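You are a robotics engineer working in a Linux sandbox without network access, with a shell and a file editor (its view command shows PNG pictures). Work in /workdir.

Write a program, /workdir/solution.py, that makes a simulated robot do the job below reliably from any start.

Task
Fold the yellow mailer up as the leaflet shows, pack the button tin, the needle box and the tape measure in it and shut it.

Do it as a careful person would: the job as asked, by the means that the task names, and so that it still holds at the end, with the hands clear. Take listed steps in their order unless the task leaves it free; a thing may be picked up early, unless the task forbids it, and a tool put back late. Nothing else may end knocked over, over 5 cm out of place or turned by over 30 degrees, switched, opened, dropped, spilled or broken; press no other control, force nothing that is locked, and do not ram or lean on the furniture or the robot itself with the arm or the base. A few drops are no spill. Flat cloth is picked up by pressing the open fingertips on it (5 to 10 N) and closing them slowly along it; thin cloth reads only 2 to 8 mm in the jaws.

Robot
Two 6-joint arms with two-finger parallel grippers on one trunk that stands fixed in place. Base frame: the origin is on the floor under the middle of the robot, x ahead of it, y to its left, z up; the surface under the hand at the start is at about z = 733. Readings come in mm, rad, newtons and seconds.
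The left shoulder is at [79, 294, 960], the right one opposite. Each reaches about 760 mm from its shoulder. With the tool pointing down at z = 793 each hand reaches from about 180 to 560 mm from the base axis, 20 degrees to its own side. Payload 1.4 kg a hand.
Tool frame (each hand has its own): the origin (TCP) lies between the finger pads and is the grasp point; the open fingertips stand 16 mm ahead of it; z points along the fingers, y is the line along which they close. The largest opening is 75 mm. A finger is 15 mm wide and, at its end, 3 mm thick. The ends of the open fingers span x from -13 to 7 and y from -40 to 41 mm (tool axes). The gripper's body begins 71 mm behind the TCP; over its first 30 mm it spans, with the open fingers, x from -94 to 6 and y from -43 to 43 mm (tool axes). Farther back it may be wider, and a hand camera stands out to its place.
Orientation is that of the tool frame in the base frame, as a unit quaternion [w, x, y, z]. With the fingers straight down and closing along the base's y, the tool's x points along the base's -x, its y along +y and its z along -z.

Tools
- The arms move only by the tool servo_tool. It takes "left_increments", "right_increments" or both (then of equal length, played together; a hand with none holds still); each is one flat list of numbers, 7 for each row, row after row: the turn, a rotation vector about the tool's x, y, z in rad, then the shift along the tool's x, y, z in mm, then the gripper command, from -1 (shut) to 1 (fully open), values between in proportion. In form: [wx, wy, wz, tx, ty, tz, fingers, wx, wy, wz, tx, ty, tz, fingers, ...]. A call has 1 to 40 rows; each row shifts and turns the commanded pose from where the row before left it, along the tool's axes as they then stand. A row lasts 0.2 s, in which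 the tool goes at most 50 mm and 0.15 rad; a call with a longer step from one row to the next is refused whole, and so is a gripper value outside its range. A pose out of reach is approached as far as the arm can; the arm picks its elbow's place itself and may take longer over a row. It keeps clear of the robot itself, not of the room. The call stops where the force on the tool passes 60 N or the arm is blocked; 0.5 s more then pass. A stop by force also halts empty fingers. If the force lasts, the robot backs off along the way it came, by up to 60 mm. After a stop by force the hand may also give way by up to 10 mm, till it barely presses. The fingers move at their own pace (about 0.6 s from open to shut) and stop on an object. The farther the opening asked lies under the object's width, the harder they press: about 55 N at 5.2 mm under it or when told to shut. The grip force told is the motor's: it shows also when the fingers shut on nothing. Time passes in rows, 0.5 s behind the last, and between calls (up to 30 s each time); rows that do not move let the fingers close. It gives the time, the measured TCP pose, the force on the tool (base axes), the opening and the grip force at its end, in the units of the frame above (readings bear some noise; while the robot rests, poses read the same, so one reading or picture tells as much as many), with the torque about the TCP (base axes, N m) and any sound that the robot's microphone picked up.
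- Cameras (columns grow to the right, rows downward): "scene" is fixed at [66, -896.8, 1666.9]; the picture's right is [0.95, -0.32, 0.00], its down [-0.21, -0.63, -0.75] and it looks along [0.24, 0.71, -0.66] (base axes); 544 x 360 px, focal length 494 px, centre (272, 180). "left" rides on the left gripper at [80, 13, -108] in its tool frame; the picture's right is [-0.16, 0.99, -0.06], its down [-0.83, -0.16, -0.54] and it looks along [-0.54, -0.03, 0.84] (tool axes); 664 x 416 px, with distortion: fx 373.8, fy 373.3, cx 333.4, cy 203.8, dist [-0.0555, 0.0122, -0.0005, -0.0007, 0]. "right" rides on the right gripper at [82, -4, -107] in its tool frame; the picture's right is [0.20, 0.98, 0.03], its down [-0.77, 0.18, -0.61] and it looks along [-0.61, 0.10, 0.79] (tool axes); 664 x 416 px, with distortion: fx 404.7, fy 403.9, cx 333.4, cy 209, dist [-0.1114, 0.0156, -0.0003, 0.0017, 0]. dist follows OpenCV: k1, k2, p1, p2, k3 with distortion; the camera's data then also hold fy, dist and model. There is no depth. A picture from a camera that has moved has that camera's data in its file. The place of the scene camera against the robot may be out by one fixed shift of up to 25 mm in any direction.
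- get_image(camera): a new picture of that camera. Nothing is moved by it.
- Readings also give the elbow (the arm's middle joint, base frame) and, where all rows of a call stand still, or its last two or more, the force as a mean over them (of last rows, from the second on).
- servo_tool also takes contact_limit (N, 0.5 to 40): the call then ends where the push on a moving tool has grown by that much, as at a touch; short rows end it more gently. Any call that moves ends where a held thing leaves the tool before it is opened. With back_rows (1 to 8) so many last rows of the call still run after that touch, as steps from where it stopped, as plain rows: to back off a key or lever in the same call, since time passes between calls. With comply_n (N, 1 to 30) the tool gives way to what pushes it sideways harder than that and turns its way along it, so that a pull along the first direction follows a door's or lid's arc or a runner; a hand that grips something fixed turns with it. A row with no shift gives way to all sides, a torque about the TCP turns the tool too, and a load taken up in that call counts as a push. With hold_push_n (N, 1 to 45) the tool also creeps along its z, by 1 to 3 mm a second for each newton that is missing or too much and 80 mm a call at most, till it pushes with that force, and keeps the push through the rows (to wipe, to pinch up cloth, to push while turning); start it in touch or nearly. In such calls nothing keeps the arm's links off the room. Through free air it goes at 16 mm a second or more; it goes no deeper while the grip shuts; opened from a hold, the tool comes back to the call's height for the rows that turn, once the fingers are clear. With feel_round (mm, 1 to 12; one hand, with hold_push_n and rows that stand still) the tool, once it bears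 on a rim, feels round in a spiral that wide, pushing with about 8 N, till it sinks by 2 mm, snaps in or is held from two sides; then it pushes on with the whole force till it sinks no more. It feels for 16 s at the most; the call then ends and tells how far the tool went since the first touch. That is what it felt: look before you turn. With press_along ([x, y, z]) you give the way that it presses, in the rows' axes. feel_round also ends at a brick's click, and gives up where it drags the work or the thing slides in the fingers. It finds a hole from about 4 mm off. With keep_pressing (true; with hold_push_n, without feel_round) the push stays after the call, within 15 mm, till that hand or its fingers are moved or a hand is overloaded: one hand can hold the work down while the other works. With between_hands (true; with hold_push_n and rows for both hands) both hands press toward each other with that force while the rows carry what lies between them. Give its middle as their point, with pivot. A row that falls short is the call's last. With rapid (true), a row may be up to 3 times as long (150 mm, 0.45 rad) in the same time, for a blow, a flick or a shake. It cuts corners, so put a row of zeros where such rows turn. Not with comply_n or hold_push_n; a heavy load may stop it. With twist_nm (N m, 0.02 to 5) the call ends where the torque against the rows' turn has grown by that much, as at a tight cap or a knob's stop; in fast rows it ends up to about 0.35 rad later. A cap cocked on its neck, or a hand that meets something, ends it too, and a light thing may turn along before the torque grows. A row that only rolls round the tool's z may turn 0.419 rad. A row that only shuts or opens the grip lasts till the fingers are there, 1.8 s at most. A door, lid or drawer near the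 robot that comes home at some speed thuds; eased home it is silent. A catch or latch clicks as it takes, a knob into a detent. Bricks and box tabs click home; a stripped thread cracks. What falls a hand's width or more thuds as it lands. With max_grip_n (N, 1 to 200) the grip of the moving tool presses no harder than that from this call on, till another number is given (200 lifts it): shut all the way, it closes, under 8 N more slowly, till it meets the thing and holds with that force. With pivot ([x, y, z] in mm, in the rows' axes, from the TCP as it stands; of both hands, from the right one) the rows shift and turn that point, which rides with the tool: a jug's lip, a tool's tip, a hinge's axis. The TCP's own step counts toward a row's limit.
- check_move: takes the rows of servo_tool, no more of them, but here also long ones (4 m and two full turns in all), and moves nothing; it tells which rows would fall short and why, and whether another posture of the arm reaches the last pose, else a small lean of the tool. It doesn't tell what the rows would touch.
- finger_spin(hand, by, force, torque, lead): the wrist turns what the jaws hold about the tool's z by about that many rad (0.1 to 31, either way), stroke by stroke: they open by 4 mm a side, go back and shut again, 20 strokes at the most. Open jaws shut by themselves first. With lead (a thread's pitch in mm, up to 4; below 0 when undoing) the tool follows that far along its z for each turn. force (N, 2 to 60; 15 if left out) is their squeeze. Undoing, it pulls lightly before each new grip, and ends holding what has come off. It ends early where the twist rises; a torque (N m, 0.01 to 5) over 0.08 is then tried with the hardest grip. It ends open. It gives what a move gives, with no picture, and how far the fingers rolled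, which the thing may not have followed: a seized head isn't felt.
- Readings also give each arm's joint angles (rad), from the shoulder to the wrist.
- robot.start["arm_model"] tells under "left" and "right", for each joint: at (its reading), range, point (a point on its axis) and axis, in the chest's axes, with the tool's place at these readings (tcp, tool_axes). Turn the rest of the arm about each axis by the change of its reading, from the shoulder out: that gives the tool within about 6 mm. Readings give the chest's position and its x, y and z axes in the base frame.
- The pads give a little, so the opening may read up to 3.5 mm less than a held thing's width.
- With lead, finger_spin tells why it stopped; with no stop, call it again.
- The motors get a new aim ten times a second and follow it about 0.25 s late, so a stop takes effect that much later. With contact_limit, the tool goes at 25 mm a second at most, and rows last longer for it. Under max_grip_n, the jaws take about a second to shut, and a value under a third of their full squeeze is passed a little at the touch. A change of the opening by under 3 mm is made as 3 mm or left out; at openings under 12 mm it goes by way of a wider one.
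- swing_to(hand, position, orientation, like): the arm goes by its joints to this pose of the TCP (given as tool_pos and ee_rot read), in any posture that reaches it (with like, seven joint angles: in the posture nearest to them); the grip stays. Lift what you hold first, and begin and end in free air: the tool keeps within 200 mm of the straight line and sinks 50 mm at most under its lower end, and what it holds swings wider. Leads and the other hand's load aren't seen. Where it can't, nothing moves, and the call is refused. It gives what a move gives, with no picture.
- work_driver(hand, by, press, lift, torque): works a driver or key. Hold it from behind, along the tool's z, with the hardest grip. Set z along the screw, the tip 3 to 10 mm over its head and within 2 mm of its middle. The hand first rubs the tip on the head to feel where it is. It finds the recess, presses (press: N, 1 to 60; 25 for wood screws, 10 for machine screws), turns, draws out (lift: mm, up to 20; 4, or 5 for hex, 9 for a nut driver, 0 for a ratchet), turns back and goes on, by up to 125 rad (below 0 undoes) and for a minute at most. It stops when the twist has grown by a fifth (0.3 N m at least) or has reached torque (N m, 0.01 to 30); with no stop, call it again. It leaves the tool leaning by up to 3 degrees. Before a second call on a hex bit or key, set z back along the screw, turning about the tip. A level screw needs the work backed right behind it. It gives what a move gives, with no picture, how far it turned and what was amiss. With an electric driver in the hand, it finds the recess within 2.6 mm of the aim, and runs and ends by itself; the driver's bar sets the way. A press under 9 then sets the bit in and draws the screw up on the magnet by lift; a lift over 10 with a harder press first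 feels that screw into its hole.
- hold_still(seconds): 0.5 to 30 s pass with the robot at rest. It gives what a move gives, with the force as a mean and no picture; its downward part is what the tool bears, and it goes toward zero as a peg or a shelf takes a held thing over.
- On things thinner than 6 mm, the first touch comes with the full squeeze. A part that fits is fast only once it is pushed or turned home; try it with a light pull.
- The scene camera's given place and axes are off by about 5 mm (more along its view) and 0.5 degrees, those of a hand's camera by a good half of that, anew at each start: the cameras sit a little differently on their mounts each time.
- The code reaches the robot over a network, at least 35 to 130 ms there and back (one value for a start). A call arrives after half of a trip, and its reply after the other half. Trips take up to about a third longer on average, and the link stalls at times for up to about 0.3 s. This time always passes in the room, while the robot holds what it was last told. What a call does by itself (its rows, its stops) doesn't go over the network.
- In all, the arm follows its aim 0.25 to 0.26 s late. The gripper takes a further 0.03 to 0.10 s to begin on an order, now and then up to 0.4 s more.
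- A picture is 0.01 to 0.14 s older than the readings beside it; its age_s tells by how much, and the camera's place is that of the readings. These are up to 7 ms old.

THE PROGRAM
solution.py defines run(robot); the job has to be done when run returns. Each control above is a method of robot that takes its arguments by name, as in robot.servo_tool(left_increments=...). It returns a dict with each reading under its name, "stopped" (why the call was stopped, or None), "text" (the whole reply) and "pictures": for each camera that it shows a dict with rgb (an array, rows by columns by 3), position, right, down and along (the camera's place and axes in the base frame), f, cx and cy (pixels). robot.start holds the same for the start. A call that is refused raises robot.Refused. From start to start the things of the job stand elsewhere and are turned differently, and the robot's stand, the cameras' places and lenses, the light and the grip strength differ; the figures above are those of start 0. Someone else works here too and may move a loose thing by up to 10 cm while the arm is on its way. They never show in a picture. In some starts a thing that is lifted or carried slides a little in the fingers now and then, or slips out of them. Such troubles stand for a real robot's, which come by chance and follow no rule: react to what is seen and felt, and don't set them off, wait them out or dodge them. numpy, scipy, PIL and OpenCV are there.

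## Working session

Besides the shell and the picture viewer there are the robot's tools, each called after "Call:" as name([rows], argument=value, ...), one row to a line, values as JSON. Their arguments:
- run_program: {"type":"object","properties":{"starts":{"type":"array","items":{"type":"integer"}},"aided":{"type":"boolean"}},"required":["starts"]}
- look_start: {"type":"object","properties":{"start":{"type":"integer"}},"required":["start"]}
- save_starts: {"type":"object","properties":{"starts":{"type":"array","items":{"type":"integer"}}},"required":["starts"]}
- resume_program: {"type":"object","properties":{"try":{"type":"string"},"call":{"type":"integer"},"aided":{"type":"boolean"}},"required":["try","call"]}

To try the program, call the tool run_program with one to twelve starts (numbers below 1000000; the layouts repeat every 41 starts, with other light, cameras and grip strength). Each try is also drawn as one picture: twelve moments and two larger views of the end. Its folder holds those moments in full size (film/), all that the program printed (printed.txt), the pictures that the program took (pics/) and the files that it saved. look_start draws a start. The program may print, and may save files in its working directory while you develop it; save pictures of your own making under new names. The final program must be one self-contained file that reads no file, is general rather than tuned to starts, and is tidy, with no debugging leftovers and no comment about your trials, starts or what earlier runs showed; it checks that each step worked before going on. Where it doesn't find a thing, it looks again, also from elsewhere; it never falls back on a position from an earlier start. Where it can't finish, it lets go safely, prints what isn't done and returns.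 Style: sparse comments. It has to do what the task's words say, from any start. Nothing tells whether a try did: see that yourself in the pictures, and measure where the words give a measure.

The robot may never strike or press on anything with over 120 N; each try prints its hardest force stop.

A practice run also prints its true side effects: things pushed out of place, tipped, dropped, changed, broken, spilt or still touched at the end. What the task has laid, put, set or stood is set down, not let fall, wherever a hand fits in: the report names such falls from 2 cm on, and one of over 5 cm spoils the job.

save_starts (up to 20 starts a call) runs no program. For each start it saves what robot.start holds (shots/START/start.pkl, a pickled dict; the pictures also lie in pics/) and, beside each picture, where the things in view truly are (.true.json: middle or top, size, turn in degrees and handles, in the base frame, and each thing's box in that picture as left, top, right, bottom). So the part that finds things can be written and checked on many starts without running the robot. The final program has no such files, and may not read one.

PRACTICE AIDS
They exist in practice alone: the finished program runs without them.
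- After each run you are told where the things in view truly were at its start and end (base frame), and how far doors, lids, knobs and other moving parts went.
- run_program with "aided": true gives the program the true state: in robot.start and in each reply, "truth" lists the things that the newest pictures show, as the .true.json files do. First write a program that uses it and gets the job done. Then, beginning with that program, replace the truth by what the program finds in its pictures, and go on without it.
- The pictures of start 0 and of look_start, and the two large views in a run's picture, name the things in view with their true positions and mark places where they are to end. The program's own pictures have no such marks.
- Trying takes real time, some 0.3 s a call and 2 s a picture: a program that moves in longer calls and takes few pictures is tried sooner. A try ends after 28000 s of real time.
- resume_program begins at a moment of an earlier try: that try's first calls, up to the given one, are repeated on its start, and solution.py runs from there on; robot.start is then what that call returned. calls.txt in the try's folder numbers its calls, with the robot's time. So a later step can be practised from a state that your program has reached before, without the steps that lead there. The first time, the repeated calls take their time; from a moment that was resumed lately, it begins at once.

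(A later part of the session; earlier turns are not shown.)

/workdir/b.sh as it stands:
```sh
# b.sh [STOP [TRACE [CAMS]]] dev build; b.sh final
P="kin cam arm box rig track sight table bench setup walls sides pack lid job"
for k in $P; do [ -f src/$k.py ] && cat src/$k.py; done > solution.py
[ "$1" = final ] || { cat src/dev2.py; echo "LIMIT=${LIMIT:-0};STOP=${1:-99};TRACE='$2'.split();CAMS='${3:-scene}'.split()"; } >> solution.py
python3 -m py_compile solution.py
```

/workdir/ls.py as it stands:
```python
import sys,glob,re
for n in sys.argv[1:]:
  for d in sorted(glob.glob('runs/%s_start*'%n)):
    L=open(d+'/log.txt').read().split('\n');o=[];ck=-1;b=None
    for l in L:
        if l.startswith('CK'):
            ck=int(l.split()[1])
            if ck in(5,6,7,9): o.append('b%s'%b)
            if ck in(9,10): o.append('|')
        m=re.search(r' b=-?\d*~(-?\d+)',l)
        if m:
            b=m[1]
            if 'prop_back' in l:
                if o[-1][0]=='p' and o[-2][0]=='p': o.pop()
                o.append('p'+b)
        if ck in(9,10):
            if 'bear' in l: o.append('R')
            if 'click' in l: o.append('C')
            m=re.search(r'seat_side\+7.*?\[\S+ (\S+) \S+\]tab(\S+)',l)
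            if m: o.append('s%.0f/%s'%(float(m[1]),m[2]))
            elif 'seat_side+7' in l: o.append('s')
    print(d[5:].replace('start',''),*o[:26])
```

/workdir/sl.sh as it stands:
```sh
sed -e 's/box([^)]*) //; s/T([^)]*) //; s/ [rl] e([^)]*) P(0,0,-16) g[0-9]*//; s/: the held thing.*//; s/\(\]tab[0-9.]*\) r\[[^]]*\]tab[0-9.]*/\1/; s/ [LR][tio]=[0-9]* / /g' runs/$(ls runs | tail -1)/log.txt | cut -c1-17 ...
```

```bash
cd /workdir && sh sl.sh 2 | cut -c1-140 | head -24; python3 ls.py 152
```

```text
 293  413s look_round 722 0.91: b=~41 err(-1,0,0)
 303  437s look_round 694 0.91: f=0~0 b=~40 RbE=91~91 LbE=61~62 err(-1,0,0)
 307  443s look_round 697 0.92: LbE=61~58 err(-1,0,0)
 312  453s crease_back_ear 124 0.89: LbE=61~58 err(-1,-1,0) r e(1,-4,3) P(0,0,-20) g0
 318  469s crease_back_ear 156 0.84: b=33 LbE=91~93 err(0,0,0) r e(1,-4,3) P(0,0,-20) g0
 325  479s look_round 738 0.91: f=0~0 b=~34 RbE=90~90 LbE=91~91 err(-1,0,0)
 342  507s look_round 735 0.91: b=~33 err(-1,0,0)
  ! 348 ['stopped in row 7 (left hand)
  >> trouble: a move was cut short: stopped in row 7 (left hand)
      resync right (0,1,0) (0,0,0)
      resync left (0,0,0) (0,0,0)
 367  546s look_round 740 0.90: f=-0~1 b=~39 RbE=91~90 LbE=90~89 err(-1,0,0) r e(1,-5,-5) P(0,0,0) g75
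 385  586s look_round 702 0.87: f=20~21 b=~41 RbE=91~90 LbE=89~89 err(-2,-1,0)
 387  592s start_front: err(-2,-1,0)
CK 6 start_front -1 call 387
 391  594s look_round 697 0.86: f=20~20 err(-2,-2,0)
      bear 12.0
 413  636s look_round 733 0.75: f=86~85 b=~41 RfE=-11 LfE=-11 err(0,0,0)
 415  640s raise_front: err(0,0,0)
CK 7 raise_front 1 call 415
 419  642s look_round 782 0.82: f=86~85 RfE=-11~-11 err(0,0,0)
 430  662s look_round 783 0.82: f=86~85 RfE=-11~-11 err(1,0,0)
 435  674s sweep_front_ear 320 0.90: f=90~91 b=38 err(1,1,0) l e(-4,-1,-2) P(0,0,-18) g2
 443  693s sweep_front_ear 318 0.89: RfE=91~91 err(2,0,-1) l e(-4,-1,-2) P(0,0,-18) g2
152_77 b41 b41 b41 | p32 p88 R C
```

```bash
cd /workdir; sh sl.sh 26 | cut -c1-160 | tail -16; ls runs/152_start77 | head -30 | tr '\n' ' '; df -h /workdir | tail -1; du -sh runs ck2
```

```text
 452  705s look_round 855 0.87: f=86~86 LfE=-11~-11 err(1,-1,0)
 457  717s sweep_front_ear 334 0.86: f=90~90 err(1,-1,1) r e(4,-1,-3) P(0,0,-18) g2
 465  737s sweep_front_ear 323 0.85: LfE=92~92 err(1,-1,1) r e(4,-1,-3) P(0,0,-18) g2
 469  742s sweep_front_ear: f=86 err(1,-1,1)
CK 9 sweep_front_ear -1 call 469
 474  748s look_round 883 0.87: b=~40 RbE=90~90 LbE=89~89 err(0,0,1)
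 478  754s look_round 895 0.87: f=86~86 b=~40 RfE=91~92 err(1,0,1)
 483  765s fold_side 325 0.88: f=90 Ro=0~0 Rt=1~-1 Ri=-0~2 err(2,0,-1)
 493  790s fold_side 284 0.79: b=32 Ro=51~55 Rt=36~6 Ri=6~38 err(0,-3,0)
 500  801s prop_back 869 0.88: f=86 b=~32 err(0,0,0)
 507  813s prop_back 365 0.82: b=90~89 err(0,-1,1)
 510  816s prop_back 372 0.84: b=88~88 err(0,-2,1)
 513  818s fold_side 386 0.82: Ro=~53 Rt=36~9 Ri=6~33 err(1,0,1)
      bear 0.0
  ! 531 ['stopped in row 1 (right hand)
  ! 546 ['heard: click, click']
log.txt look0293.pkl look0303.pkl look0307.pkl look0312.pkl look0318.pkl look0325.pkl look0342.pkl look0367.pkl look0385.pkl look0391.pkl look0413.pkl look0419.pkl look0430.pkl look0435.pkl look0443.pkl look0452.pkl look0457.pkl look0465.pkl look0474.pkl look0478.pkl look0483.pkl look0493.pkl look0500.pkl look0507.pkl look0510.pkl look0513.pkl pics printed.txt solution.py /dev/vda        252G   17G   65G  21% /
14G	runs
749M	ck2
```

```bash
cd /workdir && cat runs/152_start77/printed.txt | tail -3; free -m | head -2; LIMIT=1600 sh b.sh 99 seat_side; rm -rf keep/src2; cp -r src keep/src2
```

```text
               total        used        free      shared  buff/cache   available
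Mem:            3984         389        3542          13         312        3595
```

Call:
run_program(starts=[77,81,46,42,49,52,56,59,65,85,88,89], aided=true)

```text
start 77: the program ran to its end; ended at 1426 s after 920 calls; force stops 0; side effects: none; picture: runs/153_start77/film.png
truly, at the start (base frame, mm): yellow mailer middle [458.0, -207.0, 722.0], turned 29.0 degrees; button tin middle [533.0, 255.0, 732.0], turned 49.0 degrees; yellow mailer inside top [456.0, -203.0, 724.0], turned 29.0 degrees; needle box middle [483.0, -454.0, 731.0], turned 42.0 degrees; tape measure middle [387.0, 173.0, 731.0], turned -127.0 degrees; yellow mailer tuck flap middle [337.0, 15.0, 722.0], turned to -0.0 degrees (shut 90.0, open 0.0); yellow mailer lid middle [376.0, -56.0, 722.0], turned to -0.0 degrees (shut 90.0, open 0.0); yellow mailer right lid wing middle [469.0, -4.0, 722.0], turned to 0.0 degrees (shut 90.0, open 0.0); yellow mailer left lid wing middle [281.0, -106.0, 722.0], turned to 0.0 degrees (shut 90.0, open 0.0); yellow mailer left back ear middle [311.0, -190.0, 722.0], turned to 0.0 degrees (shut 90.0, open 0.0); yellow mailer back wall middle [417.0, -131.0, 722.0], turned to -0.0 degrees (shut 90.0, open 0.0); yellow mailer left wall top middle [320.0, -282.0, 722.0], turned to 0.0 degrees (shut 90.0, open 0.0); yellow mailer left outer wall middle [347.0, -267.0, 722.0], turned to -0.0 degrees (shut 90.0, open 0.0); yellow mailer left inner wall middle [293.0, -296.0, 722.0], turned to 0.0 degrees (shut 90.0, open 0.0); yellow mailer right back ear middle [523.0, -74.0, 722.0], turned to 0.0 degrees (shut 90.0, open 0.0); yellow mailer left front ear middle [392.0, -340.0, 722.0], turned to -0.0 degrees (shut 90.0, open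 0.0)
truly, at the end (base frame, mm): yellow mailer middle [413.0, 5.0, 722.0], turned -87.0 degrees; yellow mailer left wall top middle [408.0, 100.0, 777.0], turned to 93.6 degrees (shut 90.0, open 0.0); yellow mailer right wall top middle [418.0, -90.0, 777.0], turned to 92.6 degrees (shut 90.0, open 0.0); yellow mailer left outer wall middle [408.0, 103.0, 750.0], turned to 89.5 degrees (shut 90.0, open 0.0); yellow mailer right outer wall middle [418.0, -94.0, 750.0], turned to 89.5 degrees (shut 90.0, open 0.0); yellow mailer left lid wing middle [408.0, 92.0, 755.0], turned to 88.9 degrees (shut 90.0, open 0.0); yellow mailer right lid wing middle [417.0, -83.0, 755.0], turned to 88.9 degrees (shut 90.0, open 0.0); yellow mailer left inner wall middle [408.0, 96.0, 750.0], turned to 85.7 degrees (shut 90.0, open 0.0); yellow mailer right inner wall middle [418.0, -87.0, 750.0], turned to 86.6 degrees (shut 90.0, open 0.0); yellow mailer lid middle [413.0, 5.0, 775.0], turned to 91.0 degrees (shut 90.0, open 0.0); yellow mailer front wall middle [354.0, 2.0, 750.0], turned to 89.1 degrees (shut 90.0, open 0.0); yellow mailer back wall middle [471.0, 8.0, 750.0], turned to 91.3 degrees (shut 90.0, open 0.0)
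truly, parts that move: yellow mailer tuck flap turns from 90 (shut) to 0 (open) degrees: -0 at the start, -0.4 to 105.3 on the way, 88.5 at the end; yellow mailer lid turns from 90 (shut) to 0 (open) degrees: -0 at the start, -2.4 to 91 on the way, 91 at the end; yellow mailer right lid wing turns from 90 (shut) to 0 (open) degrees: 0 at the start, 0 to 150.6 on the way, 88.9 at the end; yellow mailer left lid wing turns from 90 (shut) to 0 (open) degrees: 0 at the start, -0.2 to 149.2 on the way, 88.9 at the end; yellow mailer left back ear turns from 90 (shut) to 0 (open) degrees: 0 at the start, 0 to 151.8 on the way, 89.5 at the end; yellow mailer back wall turns from 90 (shut) to 0 (open) degrees: -0 at the start, -0 to 91.4 on the way, 91.3 at the end; yellow mailer left wall top turns from 90 (shut) to 0 (open) degrees: 0 at the start, 0 to 99.7 on the way, 93.6 at the end; yellow mailer left outer wall turns from 90 (shut) to 0 (open) degrees: -0 at the start, -0 to 90.5 on the way, 89.5 at the end

start 81: the program ran to its end; ended at 1546 s after 1031 calls; force stops 0; side effects: none; picture: runs/153_start81/film.png
truly, at the start (base frame, mm): yellow mailer middle [398.0, -146.0, 732.0], turned 129.0 degrees; button tin middle [538.0, 235.0, 742.0], turned 111.0 degrees; yellow mailer inside top [395.0, -149.0, 733.0], turned 129.0 degrees; needle box middle [440.0, -413.0, 740.0], turned 17.0 degrees; tape measure middle [469.0, 343.0, 740.0], turned -164.0 degrees; yellow mailer back wall middle [331.0, -201.0, 732.0], turned to -0.0 degrees (shut 90.0, open 0.0); yellow mailer lid middle [266.0, -255.0, 732.0], turned to -0.0 degrees (shut 90.0, open 0.0); yellow mailer left back ear middle [409.0, -294.0, 732.0], turned to 0.0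 degrees (shut 90.0, open 0.0); yellow mailer right inner wall middle [280.0, -1.0, 732.0], turned to 0.0 degrees (shut 90.0, open 0.0); yellow mailer left lid wing middle [332.0, -338.0, 732.0], turned to 0.0 degrees (shut 90.0, open 0.0); yellow mailer right front ear middle [388.0, 2.0, 732.0], turned to -0.0 degrees (shut 90.0, open 0.0); yellow mailer right wall top middle [299.0, -25.0, 732.0], turned to 0.0 degrees (shut 90.0, open 0.0); yellow mailer right back ear middle [256.0, -106.0, 732.0], turned to 0.0 degrees (shut 90.0, open 0.0); yellow mailer right lid wing middle [197.0, -173.0, 732.0], turned to 0.0 degrees (shut 90.0, open 0.0); yellow mailer left outer wall middle [478.0, -244.0, 732.0], turned to -0.0 degrees (shut 90.0, open 0.0); yellow mailer right outer wall middle [318.0, -49.0, 732.0], turned to -0.0 degrees (shut 90.0, open 0.0)
truly, at the end (base frame, mm): yellow mailer middle [411.0, -8.0, 732.0], turned -88.0 degrees; yellow mailer left wall top middle [408.0, 87.0, 787.0], turned to 93.6 degrees (shut 90.0, open 0.0); yellow mailer right wall top middle [414.0, -103.0, 787.0], turned to 92.2 degrees (shut 90.0, open 0.0); yellow mailer left outer wall middle [408.0, 90.0, 759.0], turned to 89.5 degrees (shut 90.0, open 0.0); yellow mailer left lid wing middle [408.0, 79.0, 764.0], turned to 88.9 degrees (shut 90.0, open 0.0); yellow mailer right outer wall middle [414.0, -107.0, 759.0], turned to 89.5 degrees (shut 90.0, open 0.0); yellow mailer left inner wall middle [408.0, 83.0, 759.0], turned to 85.7 degrees (shut 90.0, open 0.0); yellow mailer right lid wing middle [414.0, -96.0, 764.0], turned to 88.9 degrees (shut 90.0, open 0.0); yellow mailer right inner wall middle [414.0, -100.0, 759.0], turned to 87.0 degrees (shut 90.0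, open 0.0); yellow mailer lid middle [412.0, -8.0, 784.0], turned to 91.2 degrees (shut 90.0, open 0.0); yellow mailer front wall middle [352.0, -10.0, 759.0], turned to 89.3 degrees (shut 90.0, open 0.0); yellow mailer back wall middle [469.0, -6.0, 759.0], turned to 91.1 degrees (shut 90.0, open 0.0)
truly, parts that move: yellow mailer back wall turns from 90 (shut) to 0 (open) degrees: -0 at the start, -0 to 91.4 on the way, 91.1 at the end; yellow mailer lid turns from 90 (shut) to 0 (open) degrees: -0 at the start, -2.3 to 91.2 on the way, 91.2 at the end; yellow mailer left back ear turns from 90 (shut) to 0 (open) degrees: 0 at the start, 0 to 153.9 on the way, 89.5 at the end; yellow mailer right inner wall turns from 90 (shut) to 0 (open) degrees: 0 at the start, 0 to 109.6 on the way, 87 at the end; yellow mailer left lid wing turns from 90 (shut) to 0 (open) degrees: 0 at the start, -0.3 to 148.2 on the way, 88.9 at the end; yellow mailer right front ear turns from 90 (shut) to 0 (open) degrees: -0 at the start, -26.8 to 156.3 on the way, 89.5 at the end; yellow mailer right wall top turns from 90 (shut) to 0 (open) degrees: 0 at the start, 0 to 99.6 on the way, 92.2 at the end; yellow mailer right back ear turns from 90 (shut) to 0 (open) degrees: 0 at the start, 0 to 151.5 on the way, 89.5 at the end

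start 46: the program ran to its end; ended at 2040 s after 1433 calls; force stops 0; side effects: none; picture: runs/153_start46/film.png
truly, at the start (base frame, mm): yellow mailer middle [391.0, -244.0, 727.0], turned 21.0 degrees; button tin middle [266.0, 150.0, 737.0], turned 96.0 degrees; yellow mailer inside top [389.0, -241.0, 728.0], turned 21.0 degrees; needle box middle [343.0, 86.0, 735.0], turned 140.0 degrees; tape measure middle [327.0, -454.0, 735.0], turned 141.0 degrees; yellow mailer tuck flap middle [300.0, -9.0, 727.0], turned to -0.0 degrees (shut 90.0, open 0.0); yellow mailer left front ear middle [309.0, -368.0, 727.0], turned to -0.0 degrees (shut 90.0, open 0.0); yellow mailer front wall middle [422.0, -325.0, 727.0], turned to 0.0 degrees (shut 90.0, open 0.0); yellow mailer lid middle [329.0, -84.0, 727.0], turned to -0.0 degrees (shut 90.0, open 0.0); yellow mailer left lid wing middle [228.0, -122.0, 727.0], turned to 0.0 degrees (shut 90.0, open 0.0); yellow mailer left outer wall middle [273.0, -290.0, 727.0], turned to -0.0 degrees (shut 90.0, open 0.0); yellow mailer left wall top middle [244.0, -301.0, 727.0], turned to 0.0 degrees (shut 90.0, open 0.0); yellow mailer left inner wall middle [216.0, -312.0, 727.0], turned to 0.0 degrees (shut 90.0, open 0.0); yellow mailer right lid wing middle [428.0, -44.0, 727.0], turned to 0.0 degrees (shut 90.0, open 0.0); yellow mailer back wall middle [359.0, -164.0, 727.0], turned to -0.0 degrees (shut 90.0, open 0.0); yellow mailer left back ear middle [247.0, -209.0, 727.0], turned to 0.0 degrees (shut 90.0, open 0.0)
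truly, at the end (base frame, mm): yellow mailer middle [410.0, 3.0, 727.0], turned -88.0 degrees; button tin middle [428.0, 54.0, 740.0], turned 29.0 degrees; yellow mailer inside top [414.0, 3.0, 728.0], turned -88.0 degrees; yellow mailer left wall top middle [407.0, 98.0, 782.0], turned to 92.7 degrees (shut 90.0, open 0.0); yellow mailer right wall top middle [413.0, -92.0, 782.0], turned to 92.7 degrees (shut 90.0, open 0.0); yellow mailer right front ear middle [380.0, -93.0, 753.0], turned to 89.5 degrees (shut 90.0, open 0.0); yellow mailer left front ear middle [374.0, 97.0, 753.0], turned to 89.5 degrees (shut 90.0, open 0.0); yellow mailer left lid wing middle [468.0, 112.0, 841.0], turned to 0.0 degrees (shut 90.0, open 0.0); yellow mailer right lid wing middle [474.0, -102.0, 841.0], turned to 0.0 degrees (shut 90.0, open 0.0); yellow mailer right outer wall middle [413.0, -95.0, 755.0], turned to 89.5 degrees (shut 90.0, open 0.0); yellow mailer left outer wall middle [407.0, 102.0, 755.0], turned to 89.5 degrees (shut 90.0, open 0.0); yellow mailer right inner wall middle [413.0, -88.0, 755.0], turned to 86.5 degrees (shut 90.0, open 0.0); yellow mailer left inner wall middle [407.0, 94.0, 755.0], turned to 86.6 degrees (shut 90.0, open 0.0); yellow mailer front wall middle [351.0, 1.0, 754.0], turned to 89.8 degrees (shut 90.0, open 0.0); yellow mailer tuck flap middle [473.0, 5.0, 921.0], turned to 0.0 degrees (shut 90.0, open 0.0); yellow mailer lid middle [471.0, 5.0, 839.0], turned to -0.9 degrees (shut 90.0, open 0.0)
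truly, parts that move: yellow mailer tuck flap turns from 90 (shut) to 0 (open) degrees: -0 at the start, -0 to -0 on the way, 0 at the end; yellow mailer left front ear turns from 90 (shut) to 0 (open) degrees: -0 at the start, -22.2 to 158.3 on the way, 89.5 at the end; yellow mailer front wall turns from 90 (shut) to 0 (open) degrees: 0 at the start, 0 to 144.1 on the way, 89.8 at the end; yellow mailer lid turns from 90 (shut) to 0 (open) degrees: -0 at the start, -0.9 to 0.1 on the way, -0.9 at the end; yellow mailer left lid wing turns from 90 (shut) to 0 (open) degrees: 0 at the start, 0 to 0 on the way, 0 at the end; yellow mailer left outer wall turns from 90 (shut) to 0 (open) degrees: -0 at the start, -0 to 90.5 on the way, 89.5 at the end; yellow mailer left wall top turns from 90 (shut) to 0 (open) degrees: 0 at the start, 0 to 99.6 on the way, 92.7 at the end; yellow mailer left inner wall turns from 90 (shut) to 0 (open) degrees: 0 at the start, 0 to 108.5 on the way, 86.6 at the end

start 42: the program ran to its end; ended at 612 s after 465 calls; force stops 0; side effects: none; picture: runs/153_start42/film.png
truly, at the start (base frame, mm): yellow mailer middle [433.0, 0.0, 728.0], turned -83.0 degrees; button tin middle [448.0, 339.0, 739.0], turned -164.0 degrees; yellow mailer inside top [437.0, 1.0, 730.0], turned -83.0 degrees; needle box middle [546.0, 213.0, 738.0], turned 33.0 degrees; tape measure middle [559.0, -429.0, 736.0], turned 149.0 degrees; yellow mailer left wall top middle [413.0, 156.0, 728.0], turned to 0.0 degrees (shut 90.0, open 0.0); yellow mailer left inner wall middle [410.0, 186.0, 728.0], turned to 0.0 degrees (shut 90.0, open 0.0); yellow mailer left front ear middle [333.0, 109.0, 728.0], turned to -0.0 degrees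 (shut 90.0, open 0.0); yellow mailer left outer wall middle [417.0, 125.0, 728.0], turned to -0.0 degrees (shut 90.0, open 0.0); yellow mailer left back ear middle [502.0, 131.0, 728.0], turned to 0.0 degrees (shut 90.0, open 0.0); yellow mailer front wall middle [348.0, -11.0, 728.0], turned to 0.0 degrees (shut 90.0, open 0.0); yellow mailer back wall middle [519.0, 11.0, 728.0], turned to -0.0 degrees (shut 90.0, open 0.0); yellow mailer right front ear middle [364.0, -130.0, 728.0], turned to -0.0 degrees (shut 90.0, open 0.0); yellow mailer left lid wing middle [591.0, 128.0, 728.0], turned to 0.0 degrees (shut 90.0, open 0.0); yellow mailer right outer wall middle [449.0, -125.0, 728.0], turned to -0.0 degrees (shut 90.0, open 0.0); yellow mailer lid middle [603.0, 22.0, 728.0], turned to -0.0 degrees (shut 90.0, open 0.0)
truly, at the end (base frame, mm): yellow mailer middle [433.0, 0.0, 728.0], turned -83.0 degrees; button tin middle [448.0, 339.0, 739.0], turned -164.0 degrees; yellow mailer inside top [437.0, 1.0, 730.0], turned -83.0 degrees; needle box middle [546.0, 213.0, 738.0], turned 33.0 degrees; tape measure middle [559.0, -429.0, 736.0], turned 149.0 degrees; yellow mailer right front ear middle [364.0, -130.0, 728.0], turned to -0.0 degrees (shut 90.0, open 0.0); yellow mailer left inner wall middle [410.0, 186.0, 728.0], turned to 0.0 degrees (shut 90.0, open 0.0); yellow mailer left front ear middle [333.0, 109.0, 728.0], turned to -0.0 degrees (shut 90.0, open 0.0); yellow mailer left wall top middle [413.0, 156.0, 728.0], turned to 0.0 degrees (shut 90.0, open 0.0); yellow mailer left outer wall middle [417.0, 125.0, 728.0], turned to -0.0 degrees (shut 90.0, open 0.0); yellow mailer right wall top middle [453.0, -155.0, 728.0], turned to 0.0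 degrees (shut 90.0, open 0.0); yellow mailer right inner wall middle [457.0, -185.0, 728.0], turned to 0.0 degrees (shut 90.0, open 0.0); yellow mailer right outer wall middle [449.0, -125.0, 728.0], turned to -0.0 degrees (shut 90.0, open 0.0); yellow mailer front wall middle [348.0, -11.0, 728.0], turned to 0.0 degrees (shut 90.0, open 0.0); yellow mailer left back ear middle [502.0, 131.0, 728.0], turned to 0.0 degrees (shut 90.0, open 0.0); yellow mailer right back ear middle [533.0, -109.0, 728.0], turned to 0.0 degrees (shut 90.0, open 0.0)
truly, parts that move: yellow mailer left wall top turns from 90 (shut) to 0 (open) degrees: 0 at the start, 0 to 0 on the way, 0 at the end; yellow mailer left inner wall turns from 90 (shut) to 0 (open) degrees: 0 at the start, 0 to 0 on the way, 0 at the end; yellow mailer left front ear turns from 90 (shut) to 0 (open) degrees: -0 at the start, -0 to -0 on the way, -0 at the end; yellow mailer left outer wall turns from 90 (shut) to 0 (open) degrees: -0 at the start, -0 to -0 on the way, -0 at the end; yellow mailer left back ear turns from 90 (shut) to 0 (open) degrees: 0 at the start, 0 to 0 on the way, 0 at the end; yellow mailer front wall turns from 90 (shut) to 0 (open) degrees: 0 at the start, 0 to 0 on the way, 0 at the end; yellow mailer back wall turns from 90 (shut) to 0 (open) degrees: -0 at the start, -0 to -0 on the way, -0 at the end; yellow mailer right front ear turns from 90 (shut) to 0 (open) degrees: -0 at the start, -0 to -0 on the way, -0 at the end

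start 49: the program ran to its end; ended at 1504 s after 962 calls; force stops 0; side effects: none; picture: runs/153_start49/film.png
truly, at the start (base frame, mm): yellow mailer middle [353.0, -96.0, 737.0], turned -76.0 degrees; button tin middle [445.0, 303.0, 748.0], turned 2.0 degrees; yellow mailer inside top [356.0, -95.0, 739.0], turned -76.0 degrees; needle box middle [254.0, 182.0, 746.0], turned -10.0 degrees; tape measure middle [679.0, -266.0, 745.0], turned 151.0 degrees; yellow mailer front wall middle [269.0, -117.0, 737.0], turned to 0.0 degrees (shut 90.0, open 0.0); yellow mailer right front ear middle [300.0, -234.0, 737.0], turned to -0.0 degrees (shut 90.0, open 0.0); yellow mailer right outer wall middle [384.0, -218.0, 737.0], turned to -0.0 degrees (shut 90.0, open 0.0); yellow mailer left inner wall middle [306.0, 85.0, 737.0], turned to 0.0 degrees (shut 90.0, open 0.0); yellow mailer left wall top middle [314.0, 56.0, 737.0], turned to 0.0 degrees (shut 90.0, open 0.0); yellow mailer back wall middle [437.0, -75.0, 737.0], turned to -0.0 degrees (shut 90.0, open 0.0); yellow mailer right wall top middle [391.0, -248.0, 737.0], turned to 0.0 degrees (shut 90.0, open 0.0); yellow mailer left front ear middle [240.0, 0.0, 737.0], turned to -0.0 degrees (shut 90.0, open 0.0); yellow mailer left outer wall middle [321.0, 26.0, 737.0], turned to -0.0 degrees (shut 90.0, open 0.0); yellow mailer right back ear middle [465.0, -192.0, 737.0], turned to 0.0 degrees (shut 90.0, open 0.0); yellow mailer right inner wall middle [399.0, -278.0, 737.0], turned to 0.0 degrees (shut 90.0, open 0.0)
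truly, at the end (base frame, mm): yellow mailer middle [410.0, 12.0, 737.0], turned -84.0 degrees; yellow mailer left wall top middle [401.0, 107.0, 792.0], turned to 92.6 degrees (shut 90.0, open 0.0); yellow mailer right wall top middle [420.0, -83.0, 792.0], turned to 92.7 degrees (shut 90.0, open 0.0); yellow mailer left outer wall middle [401.0, 110.0, 765.0], turned to 89.5 degrees (shut 90.0, open 0.0); yellow mailer left lid wing middle [401.0, 99.0, 770.0], turned to 88.9 degrees (shut 90.0, open 0.0); yellow mailer right outer wall middle [420.0, -86.0, 765.0], turned to 89.5 degrees (shut 90.0, open 0.0); yellow mailer left inner wall middle [401.0, 103.0, 765.0], turned to 86.7 degrees (shut 90.0, open 0.0); yellow mailer right lid wing middle [419.0, -75.0, 770.0], turned to 88.9 degrees (shut 90.0, open 0.0); yellow mailer right inner wall middle [420.0, -79.0, 765.0], turned to 86.6 degrees (shut 90.0, open 0.0); yellow mailer lid middle [411.0, 12.0, 790.0], turned to 91.1 degrees (shut 90.0, open 0.0); yellow mailer front wall middle [351.0, 6.0, 765.0], turned to 89.2 degrees (shut 90.0, open 0.0); yellow mailer tuck flap middle [354.0, 6.0, 764.0], turned to 88.5 degrees (shut 90.0, open 0.0); yellow mailer back wall middle [469.0, 18.0, 765.0], turned to 91.2 degrees (shut 90.0, open 0.0)
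truly, parts that move: yellow mailer front wall turns from 90 (shut) to 0 (open) degrees: 0 at the start, 0 to 145.9 on the way, 89.2 at the end; yellow mailer right front ear turns from 90 (shut) to 0 (open) degrees: -0 at the start, -27 to 159.2 on the way, 89.5 at the end; yellow mailer right outer wall turns from 90 (shut) to 0 (open) degrees: -0 at the start, -0 to 90.6 on the way, 89.5 at the end; yellow mailer left inner wall turns from 90 (shut) to 0 (open) degrees: 0 at the start, 0 to 109.9 on the way, 86.7 at the end; yellow mailer left wall top turns from 90 (shut) to 0 (open) degrees: 0 at the start, 0 to 99.7 on the way, 92.6 at the end; yellow mailer back wall turns from 90 (shut) to 0 (open) degrees: -0 at the start, -0 to 91.4 on the way, 91.2 at the end; yellow mailer right wall top turns from 90 (shut) to 0 (open) degrees: 0 at the start, 0 to 99.3 on the way, 92.7 at the end; yellow mailer left front ear turns from 90 (shut) to 0 (open) degrees: -0 at the start, -27 to 156.1 on the way, 89.5 at the end

start 52: the program ran to its end; ended at 1421 s after 915 calls; force stops 0; side effects: none; picture: runs/153_start52/film.png
truly, at the start (base frame, mm): yellow mailer middle [417.0, -107.0, 741.0], turned -125.0 degrees; button tin middle [351.0, -388.0, 751.0], turned 146.0 degrees; yellow mailer inside top [420.0, -109.0, 742.0], turned -125.0 degrees; needle box middle [528.0, 241.0, 749.0], turned 44.0 degrees; tape measure middle [293.0, 161.0, 749.0], turned -6.0 degrees; yellow mailer right back ear middle [417.0, -255.0, 741.0], turned to 0.0 degrees (shut 90.0, open 0.0); yellow mailer right wall top middle [326.0, -235.0, 741.0], turned to 0.0 degrees (shut 90.0, open 0.0); yellow mailer right outer wall middle [344.0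, -210.0, 741.0], turned to -0.0 degrees (shut 90.0, open 0.0); yellow mailer right inner wall middle [309.0, -260.0, 741.0], turned to 0.0 degrees (shut 90.0, open 0.0); yellow mailer left front ear middle [417.0, 41.0, 741.0], turned to -0.0 degrees (shut 90.0, open 0.0); yellow mailer right lid wing middle [496.0, -294.0, 741.0], turned to 0.0 degrees (shut 90.0, open 0.0); yellow mailer right front ear middle [277.0, -156.0, 741.0], turned to -0.0 degrees (shut 90.0, open 0.0); yellow mailer back wall middle [487.0, -157.0, 741.0], turned to -0.0 degrees (shut 90.0, open 0.0); yellow mailer front wall middle [346.0, -57.0, 741.0], turned to 0.0 degrees (shut 90.0, open 0.0); yellow mailer lid middle [557.0, -205.0, 741.0], turned to -0.0 degrees (shut 90.0, open 0.0); yellow mailer left outer wall middle [489.0, -4.0, 741.0], turned to -0.0 degrees (shut 90.0, open 0.0)
truly, at the end (base frame, mm): yellow mailer middle [411.0, 3.0, 741.0], turned -87.0 degrees; yellow mailer left wall top middle [405.0, 98.0, 796.0], turned to 93.5 degrees (shut 90.0, open 0.0); yellow mailer right wall top middle [417.0, -92.0, 796.0], turned to 92.5 degrees (shut 90.0, open 0.0); yellow mailer left outer wall middle [405.0, 102.0, 769.0], turned to 89.5 degrees (shut 90.0, open 0.0); yellow mailer left lid wing middle [406.0, 90.0, 773.0], turned to 88.9 degrees (shut 90.0, open 0.0); yellow mailer right outer wall middle [417.0, -95.0, 769.0], turned to 89.5 degrees (shut 90.0, open 0.0); yellow mailer left inner wall middle [406.0, 94.0, 768.0], turned to 85.8 degrees (shut 90.0, open 0.0); yellow mailer right lid wing middle [416.0, -84.0, 773.0], turned to 88.9 degrees (shut 90.0, open 0.0); yellow mailer right inner wall middle [417.0, -88.0, 768.0], turned to 86.7 degrees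 (shut 90.0, open 0.0); yellow mailer lid middle [412.0, 3.0, 793.0], turned to 91.5 degrees (shut 90.0, open 0.0); yellow mailer front wall middle [352.0, 0.0, 768.0], turned to 89.4 degrees (shut 90.0, open 0.0); yellow mailer back wall middle [470.0, 7.0, 768.0], turned to 90.9 degrees (shut 90.0, open 0.0)
truly, parts that move: yellow mailer right back ear turns from 90 (shut) to 0 (open) degrees: 0 at the start, 0 to 152.9 on the way, 89.5 at the end; yellow mailer right wall top turns from 90 (shut) to 0 (open) degrees: 0 at the start, 0 to 99.4 on the way, 92.5 at the end; yellow mailer right outer wall turns from 90 (shut) to 0 (open) degrees: -0 at the start, -0 to 90.5 on the way, 89.5 at the end; yellow mailer right inner wall turns from 90 (shut) to 0 (open) degrees: 0 at the start, 0 to 98.8 on the way, 86.7 at the end; yellow mailer left front ear turns from 90 (shut) to 0 (open) degrees: -0 at the start, -27.7 to 159.3 on the way, 89.5 at the end; yellow mailer right lid wing turns from 90 (shut) to 0 (open) degrees: 0 at the start, 0 to 155.1 on the way, 88.9 at the end; yellow mailer right front ear turns from 90 (shut) to 0 (open) degrees: -0 at the start, -27.7 to 153.5 on the way, 89.5 at the end; yellow mailer back wall turns from 90 (shut) to 0 (open) degrees: -0 at the start, -0 to 91.4 on the way, 90.9 at the end

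start 56: the program ran to its end; ended at 606 s after 465 calls; force stops 0; side effects: none; picture: runs/153_start56/film.png
truly, at the start (base frame, mm): yellow mailer middle [480.0, -60.0, 731.0], turned -39.0 degrees; button tin middle [432.0, 272.0, 741.0], turned -89.0 degrees; yellow mailer inside top [482.0, -56.0, 733.0], turned -39.0 degrees; needle box middle [445.0, 187.0, 739.0], turned -163.0 degrees; tape measure middle [501.0, -347.0, 740.0], turned 117.0 degrees; yellow mailer left inner wall middle [333.0, 57.0, 731.0], turned to 0.0 degrees (shut 90.0, open 0.0); yellow mailer left wall top middle [357.0, 38.0, 731.0], turned to 0.0 degrees (shut 90.0, open 0.0); yellow mailer left outer wall middle [381.0, 19.0, 731.0], turned to -0.0 degrees (shut 90.0, open 0.0); yellow mailer left back ear middle [438.0, 82.0, 731.0], turned to 0.0 degrees (shut 90.0, open 0.0); yellow mailer left front ear middle [332.0, -51.0, 731.0], turned to -0.0 degrees (shut 90.0, open 0.0); yellow mailer left lid wing middle [504.0, 142.0, 731.0], turned to 0.0 degrees (shut 90.0, open 0.0); yellow mailer front wall middle [426.0, -127.0, 731.0], turned to 0.0 degrees (shut 90.0, open 0.0); yellow mailer back wall middle [534.0, 8.0, 731.0], turned to -0.0 degrees (shut 90.0, open 0.0); yellow mailer lid middle [587.0, 75.0, 731.0], turned to -0.0 degrees (shut 90.0, open 0.0); yellow mailer right front ear middle [521.0, -202.0, 731.0], turned to -0.0 degrees (shut 90.0, open 0.0); yellow mailer right outer wall middle [578.0, -138.0, 731.0], turned to -0.0 degrees (shut 90.0, open 0.0)
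truly, at the end (base frame, mm): yellow mailer middle [480.0, -60.0, 731.0], turned -39.0 degrees; button tin middle [432.0, 272.0, 741.0], turned -89.0 degrees; yellow mailer inside top [482.0, -56.0, 733.0], turned -39.0 degrees; needle box middle [445.0, 187.0, 739.0], turned -163.0 degrees; tape measure middle [501.0, -347.0, 740.0], turned 117.0 degrees; yellow mailer front wall middle [426.0, -127.0, 731.0], turned to 0.0 degrees (shut 90.0, open 0.0); yellow mailer left inner wall middle [333.0, 57.0, 731.0], turned to 0.0 degrees (shut 90.0, open 0.0); yellow mailer left back ear middle [438.0, 82.0, 731.0], turned to 0.0 degrees (shut 90.0, open 0.0); yellow mailer left wall top middle [357.0, 38.0, 731.0], turned to 0.0 degrees (shut 90.0, open 0.0); yellow mailer left outer wall middle [381.0, 19.0, 731.0], turned to -0.0 degrees (shut 90.0, open 0.0); yellow mailer left lid wing middle [504.0, 142.0, 731.0], turned to 0.0 degrees (shut 90.0, open 0.0); yellow mailer right front ear middle [521.0, -202.0, 731.0], turned to -0.0 degrees (shut 90.0, open 0.0); yellow mailer left front ear middle [332.0, -51.0, 731.0], turned to -0.0 degrees (shut 90.0, open 0.0); yellow mailer right outer wall middle [578.0, -138.0, 731.0], turned to -0.0 degrees (shut 90.0, open 0.0); yellow mailer back wall middle [534.0, 8.0, 731.0], turned to -0.0 degrees (shut 90.0, open 0.0); yellow mailer right wall top middle [602.0, -157.0, 731.0], turned to 0.0 degrees (shut 90.0, open 0.0)
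truly, parts that move: yellow mailer left inner wall turns from 90 (shut) to 0 (open) degrees: 0 at the start, 0 to 0 on the way, 0 at the end; yellow mailer left wall top turns from 90 (shut) to 0 (open) degrees: 0 at the start, 0 to 0 on the way, 0 at the end; yellow mailer left outer wall turns from 90 (shut) to 0 (open) degrees: -0 at the start, -0 to -0 on the way, -0 at the end; yellow mailer left back ear turns from 90 (shut) to 0 (open) degrees: 0 at the start, 0 to 0 on the way, 0 at the end; yellow mailer left front ear turns from 90 (shut) to 0 (open) degrees: -0 at the start, -0 to -0 on the way, -0 at the end; yellow mailer left lid wing turns from 90 (shut) to 0 (open) degrees: 0 at the start, 0 to 0 on the way, 0 at the end; yellow mailer front wall turns from 90 (shut) to 0 (open) degrees: 0 at the start, 0 to 0 on the way, 0 at the end; yellow mailer back wall turns from 90 (shut) to 0 (open) degrees: -0 at the start, -0 to -0 on the way, -0 at the end

start 59: the program ran to its end; ended at 1610 s after 1012 calls; force stops 0; side effects: none; picture: runs/153_start59/film.png
truly, at the start (base frame, mm): yellow mailer middle [452.0, 3.0, 730.0], turned -107.0 degrees; button tin middle [613.0, 144.0, 741.0], turned -12.0 degrees; yellow mailer inside top [456.0, 1.0, 731.0], turned -107.0 degrees; needle box middle [499.0, 286.0, 738.0], turned 114.0 degrees; tape measure middle [441.0, -313.0, 737.0], turned -79.0 degrees; yellow mailer right front ear middle [335.0, -88.0, 730.0], turned to -0.0 degrees (shut 90.0, open 0.0); yellow mailer right inner wall middle [397.0, -176.0, 730.0], turned to 0.0 degrees (shut 90.0, open 0.0); yellow mailer right wall top middle [406.0, -147.0, 730.0], turned to 0.0 degrees (shut 90.0, open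 0.0); yellow mailer right outer wall middle [415.0, -118.0, 730.0], turned to -0.0 degrees (shut 90.0, open 0.0); yellow mailer front wall middle [369.0, 28.0, 730.0], turned to 0.0 degrees (shut 90.0, open 0.0); yellow mailer left front ear middle [406.0, 143.0, 730.0], turned to -0.0 degrees (shut 90.0, open 0.0); yellow mailer right back ear middle [498.0, -138.0, 730.0], turned to 0.0 degrees (shut 90.0, open 0.0); yellow mailer left outer wall middle [489.0, 123.0, 730.0], turned to -0.0 degrees (shut 90.0, open 0.0); yellow mailer left wall top middle [498.0, 153.0, 730.0], turned to 0.0 degrees (shut 90.0, open 0.0); yellow mailer back wall middle [535.0, -23.0, 730.0], turned to -0.0 degrees (shut 90.0, open 0.0); yellow mailer left inner wall middle [507.0, 182.0, 730.0], turned to 0.0 degrees (shut 90.0, open 0.0)
truly, at the end (base frame, mm): yellow mailer middle [415.0, 0.0, 730.0], turned -86.0 degrees; yellow mailer left wall top middle [407.0, 95.0, 785.0], turned to 93.8 degrees (shut 90.0, open 0.0); yellow mailer right wall top middle [422.0, -95.0, 785.0], turned to 91.9 degrees (shut 90.0, open 0.0); yellow mailer left outer wall middle [407.0, 98.0, 758.0], turned to 89.5 degrees (shut 90.0, open 0.0); yellow mailer left lid wing middle [408.0, 87.0, 763.0], turned to 88.9 degrees (shut 90.0, open 0.0); yellow mailer left inner wall middle [408.0, 91.0, 758.0], turned to 85.5 degrees (shut 90.0, open 0.0); yellow mailer right outer wall middle [422.0, -99.0, 758.0], turned to 89.5 degrees (shut 90.0, open 0.0); yellow mailer right lid wing middle [421.0, -88.0, 763.0], turned to 88.9 degrees (shut 90.0, open 0.0); yellow mailer right inner wall middle [422.0, -91.0, 758.0], turned to 87.3 degrees (shut 90.0, open 0.0); yellow mailer lid middle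 [415.0, 0.0, 783.0], turned to 91.1 degrees (shut 90.0, open 0.0); yellow mailer front wall middle [355.0, -5.0, 757.0], turned to 89.2 degrees (shut 90.0, open 0.0); yellow mailer tuck flap middle [358.0, -5.0, 756.0], turned to 88.4 degrees (shut 90.0, open 0.0); yellow mailer back wall middle [473.0, 4.0, 758.0], turned to 91.2 degrees (shut 90.0, open 0.0)
truly, parts that move: yellow mailer right front ear turns from 90 (shut) to 0 (open) degrees: -0 at the start, -27.4 to 151 on the way, 89.5 at the end; yellow mailer right inner wall turns from 90 (shut) to 0 (open) degrees: 0 at the start, 0 to 109.5 on the way, 87.3 at the end; yellow mailer right wall top turns from 90 (shut) to 0 (open) degrees: 0 at the start, 0 to 99.4 on the way, 91.9 at the end; yellow mailer right outer wall turns from 90 (shut) to 0 (open) degrees: -0 at the start, -0 to 90.5 on the way, 89.5 at the end; yellow mailer front wall turns from 90 (shut) to 0 (open) degrees: 0 at the start, 0 to 146 on the way, 89.2 at the end; yellow mailer left front ear turns from 90 (shut) to 0 (open) degrees: -0 at the start, -27.4 to 152.5 on the way, 89.5 at the end; yellow mailer right back ear turns from 90 (shut) to 0 (open) degrees: 0 at the start, 0 to 150.3 on the way, 89.5 at the end; yellow mailer left outer wall turns from 90 (shut) to 0 (open) degrees: -0 at the start, -0 to 90.5 on the way, 89.5 at the end

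start 65: the program ran to its end; ended at 1099 s after 681 calls; force stops 0; side effects: none; picture: runs/153_start65/film.png
truly, at the start (base frame, mm): yellow mailer middle [481.0, 20.0, 725.0], turned -135.0 degrees; button tin middle [678.0, 237.0, 736.0], turned 68.0 degrees; yellow mailer inside top [484.0, 17.0, 727.0], turned -135.0 degrees; needle box middle [512.0, 388.0, 734.0], turned 97.0 degrees; tape measure middle [700.0, -249.0, 733.0], turned 133.0 degrees; yellow mailer right inner wall middle [350.0, -114.0, 725.0], turned to 0.0 degrees (shut 90.0, open 0.0); yellow mailer right wall top middle [371.0, -92.0, 725.0], turned to 0.0 degrees (shut 90.0, open 0.0); yellow mailer right outer wall middle [393.0, -70.0, 725.0], turned to -0.0 degrees (shut 90.0, open 0.0); yellow mailer right front ear middle [336.0, -7.0, 725.0], turned to -0.0 degrees (shut 90.0, open 0.0); yellow mailer right back ear middle [457.0, -126.0, 725.0], turned to 0.0 degrees (shut 90.0, open 0.0); yellow mailer front wall middle [420.0, 80.0, 725.0], turned to 0.0 degrees (shut 90.0, open 0.0); yellow mailer back wall middle [543.0, -41.0, 725.0], turned to -0.0 degrees (shut 90.0, open 0.0); yellow mailer right lid wing middle [529.0, -178.0, 725.0], turned to 0.0 degrees (shut 90.0, open 0.0); yellow mailer lid middle [603.0, -101.0, 725.0], turned to -0.0 degrees (shut 90.0, open 0.0); yellow mailer left front ear middle [505.0, 166.0, 725.0], turned to -0.0 degrees (shut 90.0, open 0.0); yellow mailer left outer wall middle [570.0, 109.0, 725.0], turned to -0.0 degrees (shut 90.0, open 0.0)
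truly, at the end (base frame, mm): yellow mailer middle [408.0, -6.0, 725.0], turned -88.0 degrees; button tin middle [752.0, 290.0, 736.0], turned 70.0 degrees; yellow mailer inside top [412.0, -6.0, 727.0], turned -88.0 degrees; needle box middle [512.0, 388.0, 734.0], turned 97.0 degrees; tape measure middle [405.0, -401.0, 733.0], turned 116.0 degrees; yellow mailer left wall top middle [405.0, 89.0, 780.0], turned to 93.6 degrees (shut 90.0, open 0.0); yellow mailer right wall top middle [411.0, -101.0, 780.0], turned to 92.5 degrees (shut 90.0, open 0.0); yellow mailer left lid wing middle [465.0, 103.0, 839.0], turned to 0.0 degrees (shut 90.0, open 0.0); yellow mailer right front ear middle [378.0, -102.0, 752.0], turned to 89.5 degrees (shut 90.0, open 0.0); yellow mailer left outer wall middle [405.0, 93.0, 753.0], turned to 89.5 degrees (shut 90.0, open 0.0); yellow mailer right lid wing middle [472.0, -111.0, 839.0], turned to 0.0 degrees (shut 90.0, open 0.0); yellow mailer left inner wall middle [405.0, 85.0, 753.0], turned to 85.6 degrees (shut 90.0, open 0.0); yellow mailer right outer wall middle [411.0, -104.0, 753.0], turned to 89.5 degrees (shut 90.0, open 0.0); yellow mailer right inner wall middle [411.0, -97.0, 753.0], turned to 86.7 degrees (shut 90.0, open 0.0); yellow mailer front wall middle [349.0, -8.0, 753.0], turned to 89.4 degrees (shut 90.0, open 0.0); yellow mailer tuck flap middle [470.0, -4.0, 919.0], turned to -0.0 degrees (shut 90.0, open 0.0)
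truly, parts that move: yellow mailer right inner wall turns from 90 (shut) to 0 (open) degrees: 0 at the start, 0 to 109.5 on the way, 86.7 at the end; yellow mailer right wall top turns from 90 (shut) to 0 (open) degrees: 0 at the start, 0 to 99.3 on the way, 92.5 at the end; yellow mailer right outer wall turns from 90 (shut) to 0 (open) degrees: -0 at the start, -0 to 90.5 on the way, 89.5 at the end; yellow mailer right front ear turns from 90 (shut) to 0 (open) degrees: -0 at the start, -26.4 to 156 on the way, 89.5 at the end; yellow mailer right back ear turns from 90 (shut) to 0 (open) degrees: 0 at the start, 0 to 154.3 on the way, 89.5 at the end; yellow mailer front wall turns from 90 (shut) to 0 (open) degrees: 0 at the start, 0 to 145.7 on the way, 89.4 at the end; yellow mailer back wall turns from 90 (shut) to 0 (open) degrees: -0 at the start, -0 to 89.7 on the way, 89.6 at the end; yellow mailer right lid wing turns from 90 (shut) to 0 (open) degrees: 0 at the start, 0 to 0 on the way, 0 at the end

start 85: the program ran to its end; ended at 1482 s after 985 calls; force stops 0; side effects: none; picture: runs/153_start85/film.png
truly, at the start (base frame, mm): yellow mailer middle [318.0, -76.0, 722.0], turned -117.0 degrees; button tin middle [369.0, -339.0, 733.0], turned -159.0 degrees; yellow mailer inside top [322.0, -78.0, 724.0], turned -117.0 degrees; needle box middle [561.0, 268.0, 731.0], turned -28.0 degrees; tape measure middle [339.0, 230.0, 730.0], turned -120.0 degrees; yellow mailer left inner wall middle [404.0, 90.0, 722.0], turned to 0.0 degrees (shut 90.0, open 0.0); yellow mailer left wall top middle [390.0, 63.0, 722.0], turned to 0.0 degrees (shut 90.0, open 0.0); yellow mailer left front ear middle [298.0, 70.0, 722.0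], turned to -0.0 degrees (shut 90.0, open 0.0); yellow mailer right outer wall middle [260.0, -188.0, 722.0], turned to -0.0 degrees (shut 90.0, open 0.0); yellow mailer left outer wall middle [376.0, 35.0, 722.0], turned to -0.0 degrees (shut 90.0, open 0.0); yellow mailer back wall middle [395.0, -116.0, 722.0], turned to -0.0 degrees (shut 90.0, open 0.0); yellow mailer right back ear middle [338.0, -223.0, 722.0], turned to 0.0 degrees (shut 90.0, open 0.0); yellow mailer right wall top middle [246.0, -216.0, 722.0], turned to 0.0 degrees (shut 90.0, open 0.0); yellow mailer front wall middle [241.0, -37.0, 722.0], turned to 0.0 degrees (shut 90.0, open 0.0); yellow mailer right front ear middle [187.0, -145.0, 722.0], turned to -0.0 degrees (shut 90.0, open 0.0); yellow mailer right inner wall middle [232.0, -243.0, 722.0], turned to 0.0 degrees (shut 90.0, open 0.0)
truly, at the end (base frame, mm): yellow mailer middle [394.0, -2.0, 722.0], turned -88.0 degrees; yellow mailer left wall top middle [391.0, 93.0, 777.0], turned to 92.7 degrees (shut 90.0, open 0.0); yellow mailer right wall top middle [398.0, -97.0, 777.0], turned to 91.7 degrees (shut 90.0, open 0.0); yellow mailer left outer wall middle [391.0, 97.0, 750.0], turned to 89.5 degrees (shut 90.0, open 0.0); yellow mailer left lid wing middle [391.0, 86.0, 755.0], turned to 88.9 degrees (shut 90.0, open 0.0); yellow mailer left inner wall middle [391.0, 90.0, 750.0], turned to 86.6 degrees (shut 90.0, open 0.0); yellow mailer right outer wall middle [398.0, -100.0, 750.0], turned to 89.5 degrees (shut 90.0, open 0.0); yellow mailer right lid wing middle [398.0, -89.0, 755.0], turned to 88.9 degrees (shut 90.0, open 0.0); yellow mailer right inner wall middle [398.0, -93.0, 750.0], turned to 87.5 degrees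 (shut 90.0, open 0.0); yellow mailer lid middle [395.0, -2.0, 775.0], turned to 91.3 degrees (shut 90.0, open 0.0); yellow mailer front wall middle [335.0, -4.0, 749.0], turned to 89.3 degrees (shut 90.0, open 0.0); yellow mailer tuck flap middle [338.0, -4.0, 748.0], turned to 88.2 degrees (shut 90.0, open 0.0); yellow mailer back wall middle [453.0, 0.0, 750.0], turned to 91.0 degrees (shut 90.0, open 0.0)
truly, parts that move: yellow mailer left inner wall turns from 90 (shut) to 0 (open) degrees: 0 at the start, 0 to 104 on the way, 86.6 at the end; yellow mailer left wall top turns from 90 (shut) to 0 (open) degrees: 0 at the start, 0 to 99.4 on the way, 92.7 at the end; yellow mailer left front ear turns from 90 (shut) to 0 (open) degrees: -0 at the start, -28 to 155.9 on the way, 89.5 at the end; yellow mailer right outer wall turns from 90 (shut) to 0 (open) degrees: -0 at the start, -0 to 90.6 on the way, 89.5 at the end; yellow mailer left outer wall turns from 90 (shut) to 0 (open) degrees: -0 at the start, -0 to 90.5 on the way, 89.5 at the end; yellow mailer back wall turns from 90 (shut) to 0 (open) degrees: -0 at the start, -0 to 91.4 on the way, 91 at the end; yellow mailer right back ear turns from 90 (shut) to 0 (open) degrees: 0 at the start, 0 to 153.5 on the way, 89.5 at the end; yellow mailer right wall top turns from 90 (shut) to 0 (open) degrees: 0 at the start, 0 to 99.3 on the way, 91.7 at the end

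start 88: the program ran to its end; ended at 1393 s after 913 calls; force stops 0; side effects: none; picture: runs/153_start88/film.png
truly, at the start (base frame, mm): yellow mailer middle [454.0, -165.0, 724.0], turned -90.0 degrees; button tin middle [509.0, 110.0, 734.0], turned -124.0 degrees; yellow mailer inside top [458.0, -165.0, 726.0], turned -90.0 degrees; needle box middle [326.0, 190.0, 732.0], turned -86.0 degrees; tape measure middle [598.0, -379.0, 733.0], turned -142.0 degrees; yellow mailer front wall middle [368.0, -165.0, 724.0], turned to 0.0 degrees (shut 90.0, open 0.0); yellow mailer right front ear middle [368.0, -286.0, 724.0], turned to -0.0 degrees (shut 90.0, open 0.0); yellow mailer left front ear middle [370.0, -44.0, 724.0], turned to -0.0 degrees (shut 90.0, open 0.0); yellow mailer right outer wall middle [453.0, -291.0, 724.0], turned to -0.0 degrees (shut 90.0, open 0.0); yellow mailer right wall top middle [453.0, -322.0, 724.0], turned to 0.0 degrees (shut 90.0, open 0.0); yellow mailer left inner wall middle [455.0, 22.0, 724.0], turned to 0.0 degrees (shut 90.0, open 0.0); yellow mailer left wall top middle [455.0, -9.0, 724.0], turned to 0.0 degrees (shut 90.0, open 0.0); yellow mailer right inner wall middle [453.0, -353.0, 724.0], turned to 0.0 degrees (shut 90.0, open 0.0); yellow mailer left outer wall middle [455.0, -39.0, 724.0], turned to -0.0 degrees (shut 90.0, open 0.0); yellow mailer back wall middle [541.0, -166.0, 724.0], turned to -0.0 degrees (shut 90.0, open 0.0); yellow mailer right back ear middle [539.0, -287.0, 724.0], turned to 0.0 degrees (shut 90.0, open 0.0)
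truly, at the end (base frame, mm): yellow mailer middle [392.0, 11.0, 724.0], turned -85.0 degrees; yellow mailer left wall top middle [384.0, 106.0, 779.0], turned to 92.6 degrees (shut 90.0, open 0.0); yellow mailer right wall top middle [399.0, -84.0, 779.0], turned to 92.5 degrees (shut 90.0, open 0.0); yellow mailer left outer wall middle [384.0, 109.0, 752.0], turned to 89.5 degrees (shut 90.0, open 0.0); yellow mailer left lid wing middle [385.0, 98.0, 757.0], turned to 88.9 degrees (shut 90.0, open 0.0); yellow mailer left inner wall middle [384.0, 102.0, 752.0], turned to 86.6 degrees (shut 90.0, open 0.0); yellow mailer right outer wall middle [399.0, -87.0, 752.0], turned to 89.5 degrees (shut 90.0, open 0.0); yellow mailer right lid wing middle [398.0, -76.0, 757.0], turned to 88.9 degrees (shut 90.0, open 0.0); yellow mailer right inner wall middle [399.0, -80.0, 752.0], turned to 86.8 degrees (shut 90.0, open 0.0); yellow mailer lid middle [392.0, 11.0, 777.0], turned to 91.2 degrees (shut 90.0, open 0.0); yellow mailer front wall middle [332.0, 6.0, 752.0], turned to 89.3 degrees (shut 90.0, open 0.0); yellow mailer tuck flap middle [335.0, 7.0, 751.0], turned to 88.3 degrees (shut 90.0, open 0.0); yellow mailer back wall middle [450.0, 16.0, 752.0], turned to 91.1 degrees (shut 90.0, open 0.0)
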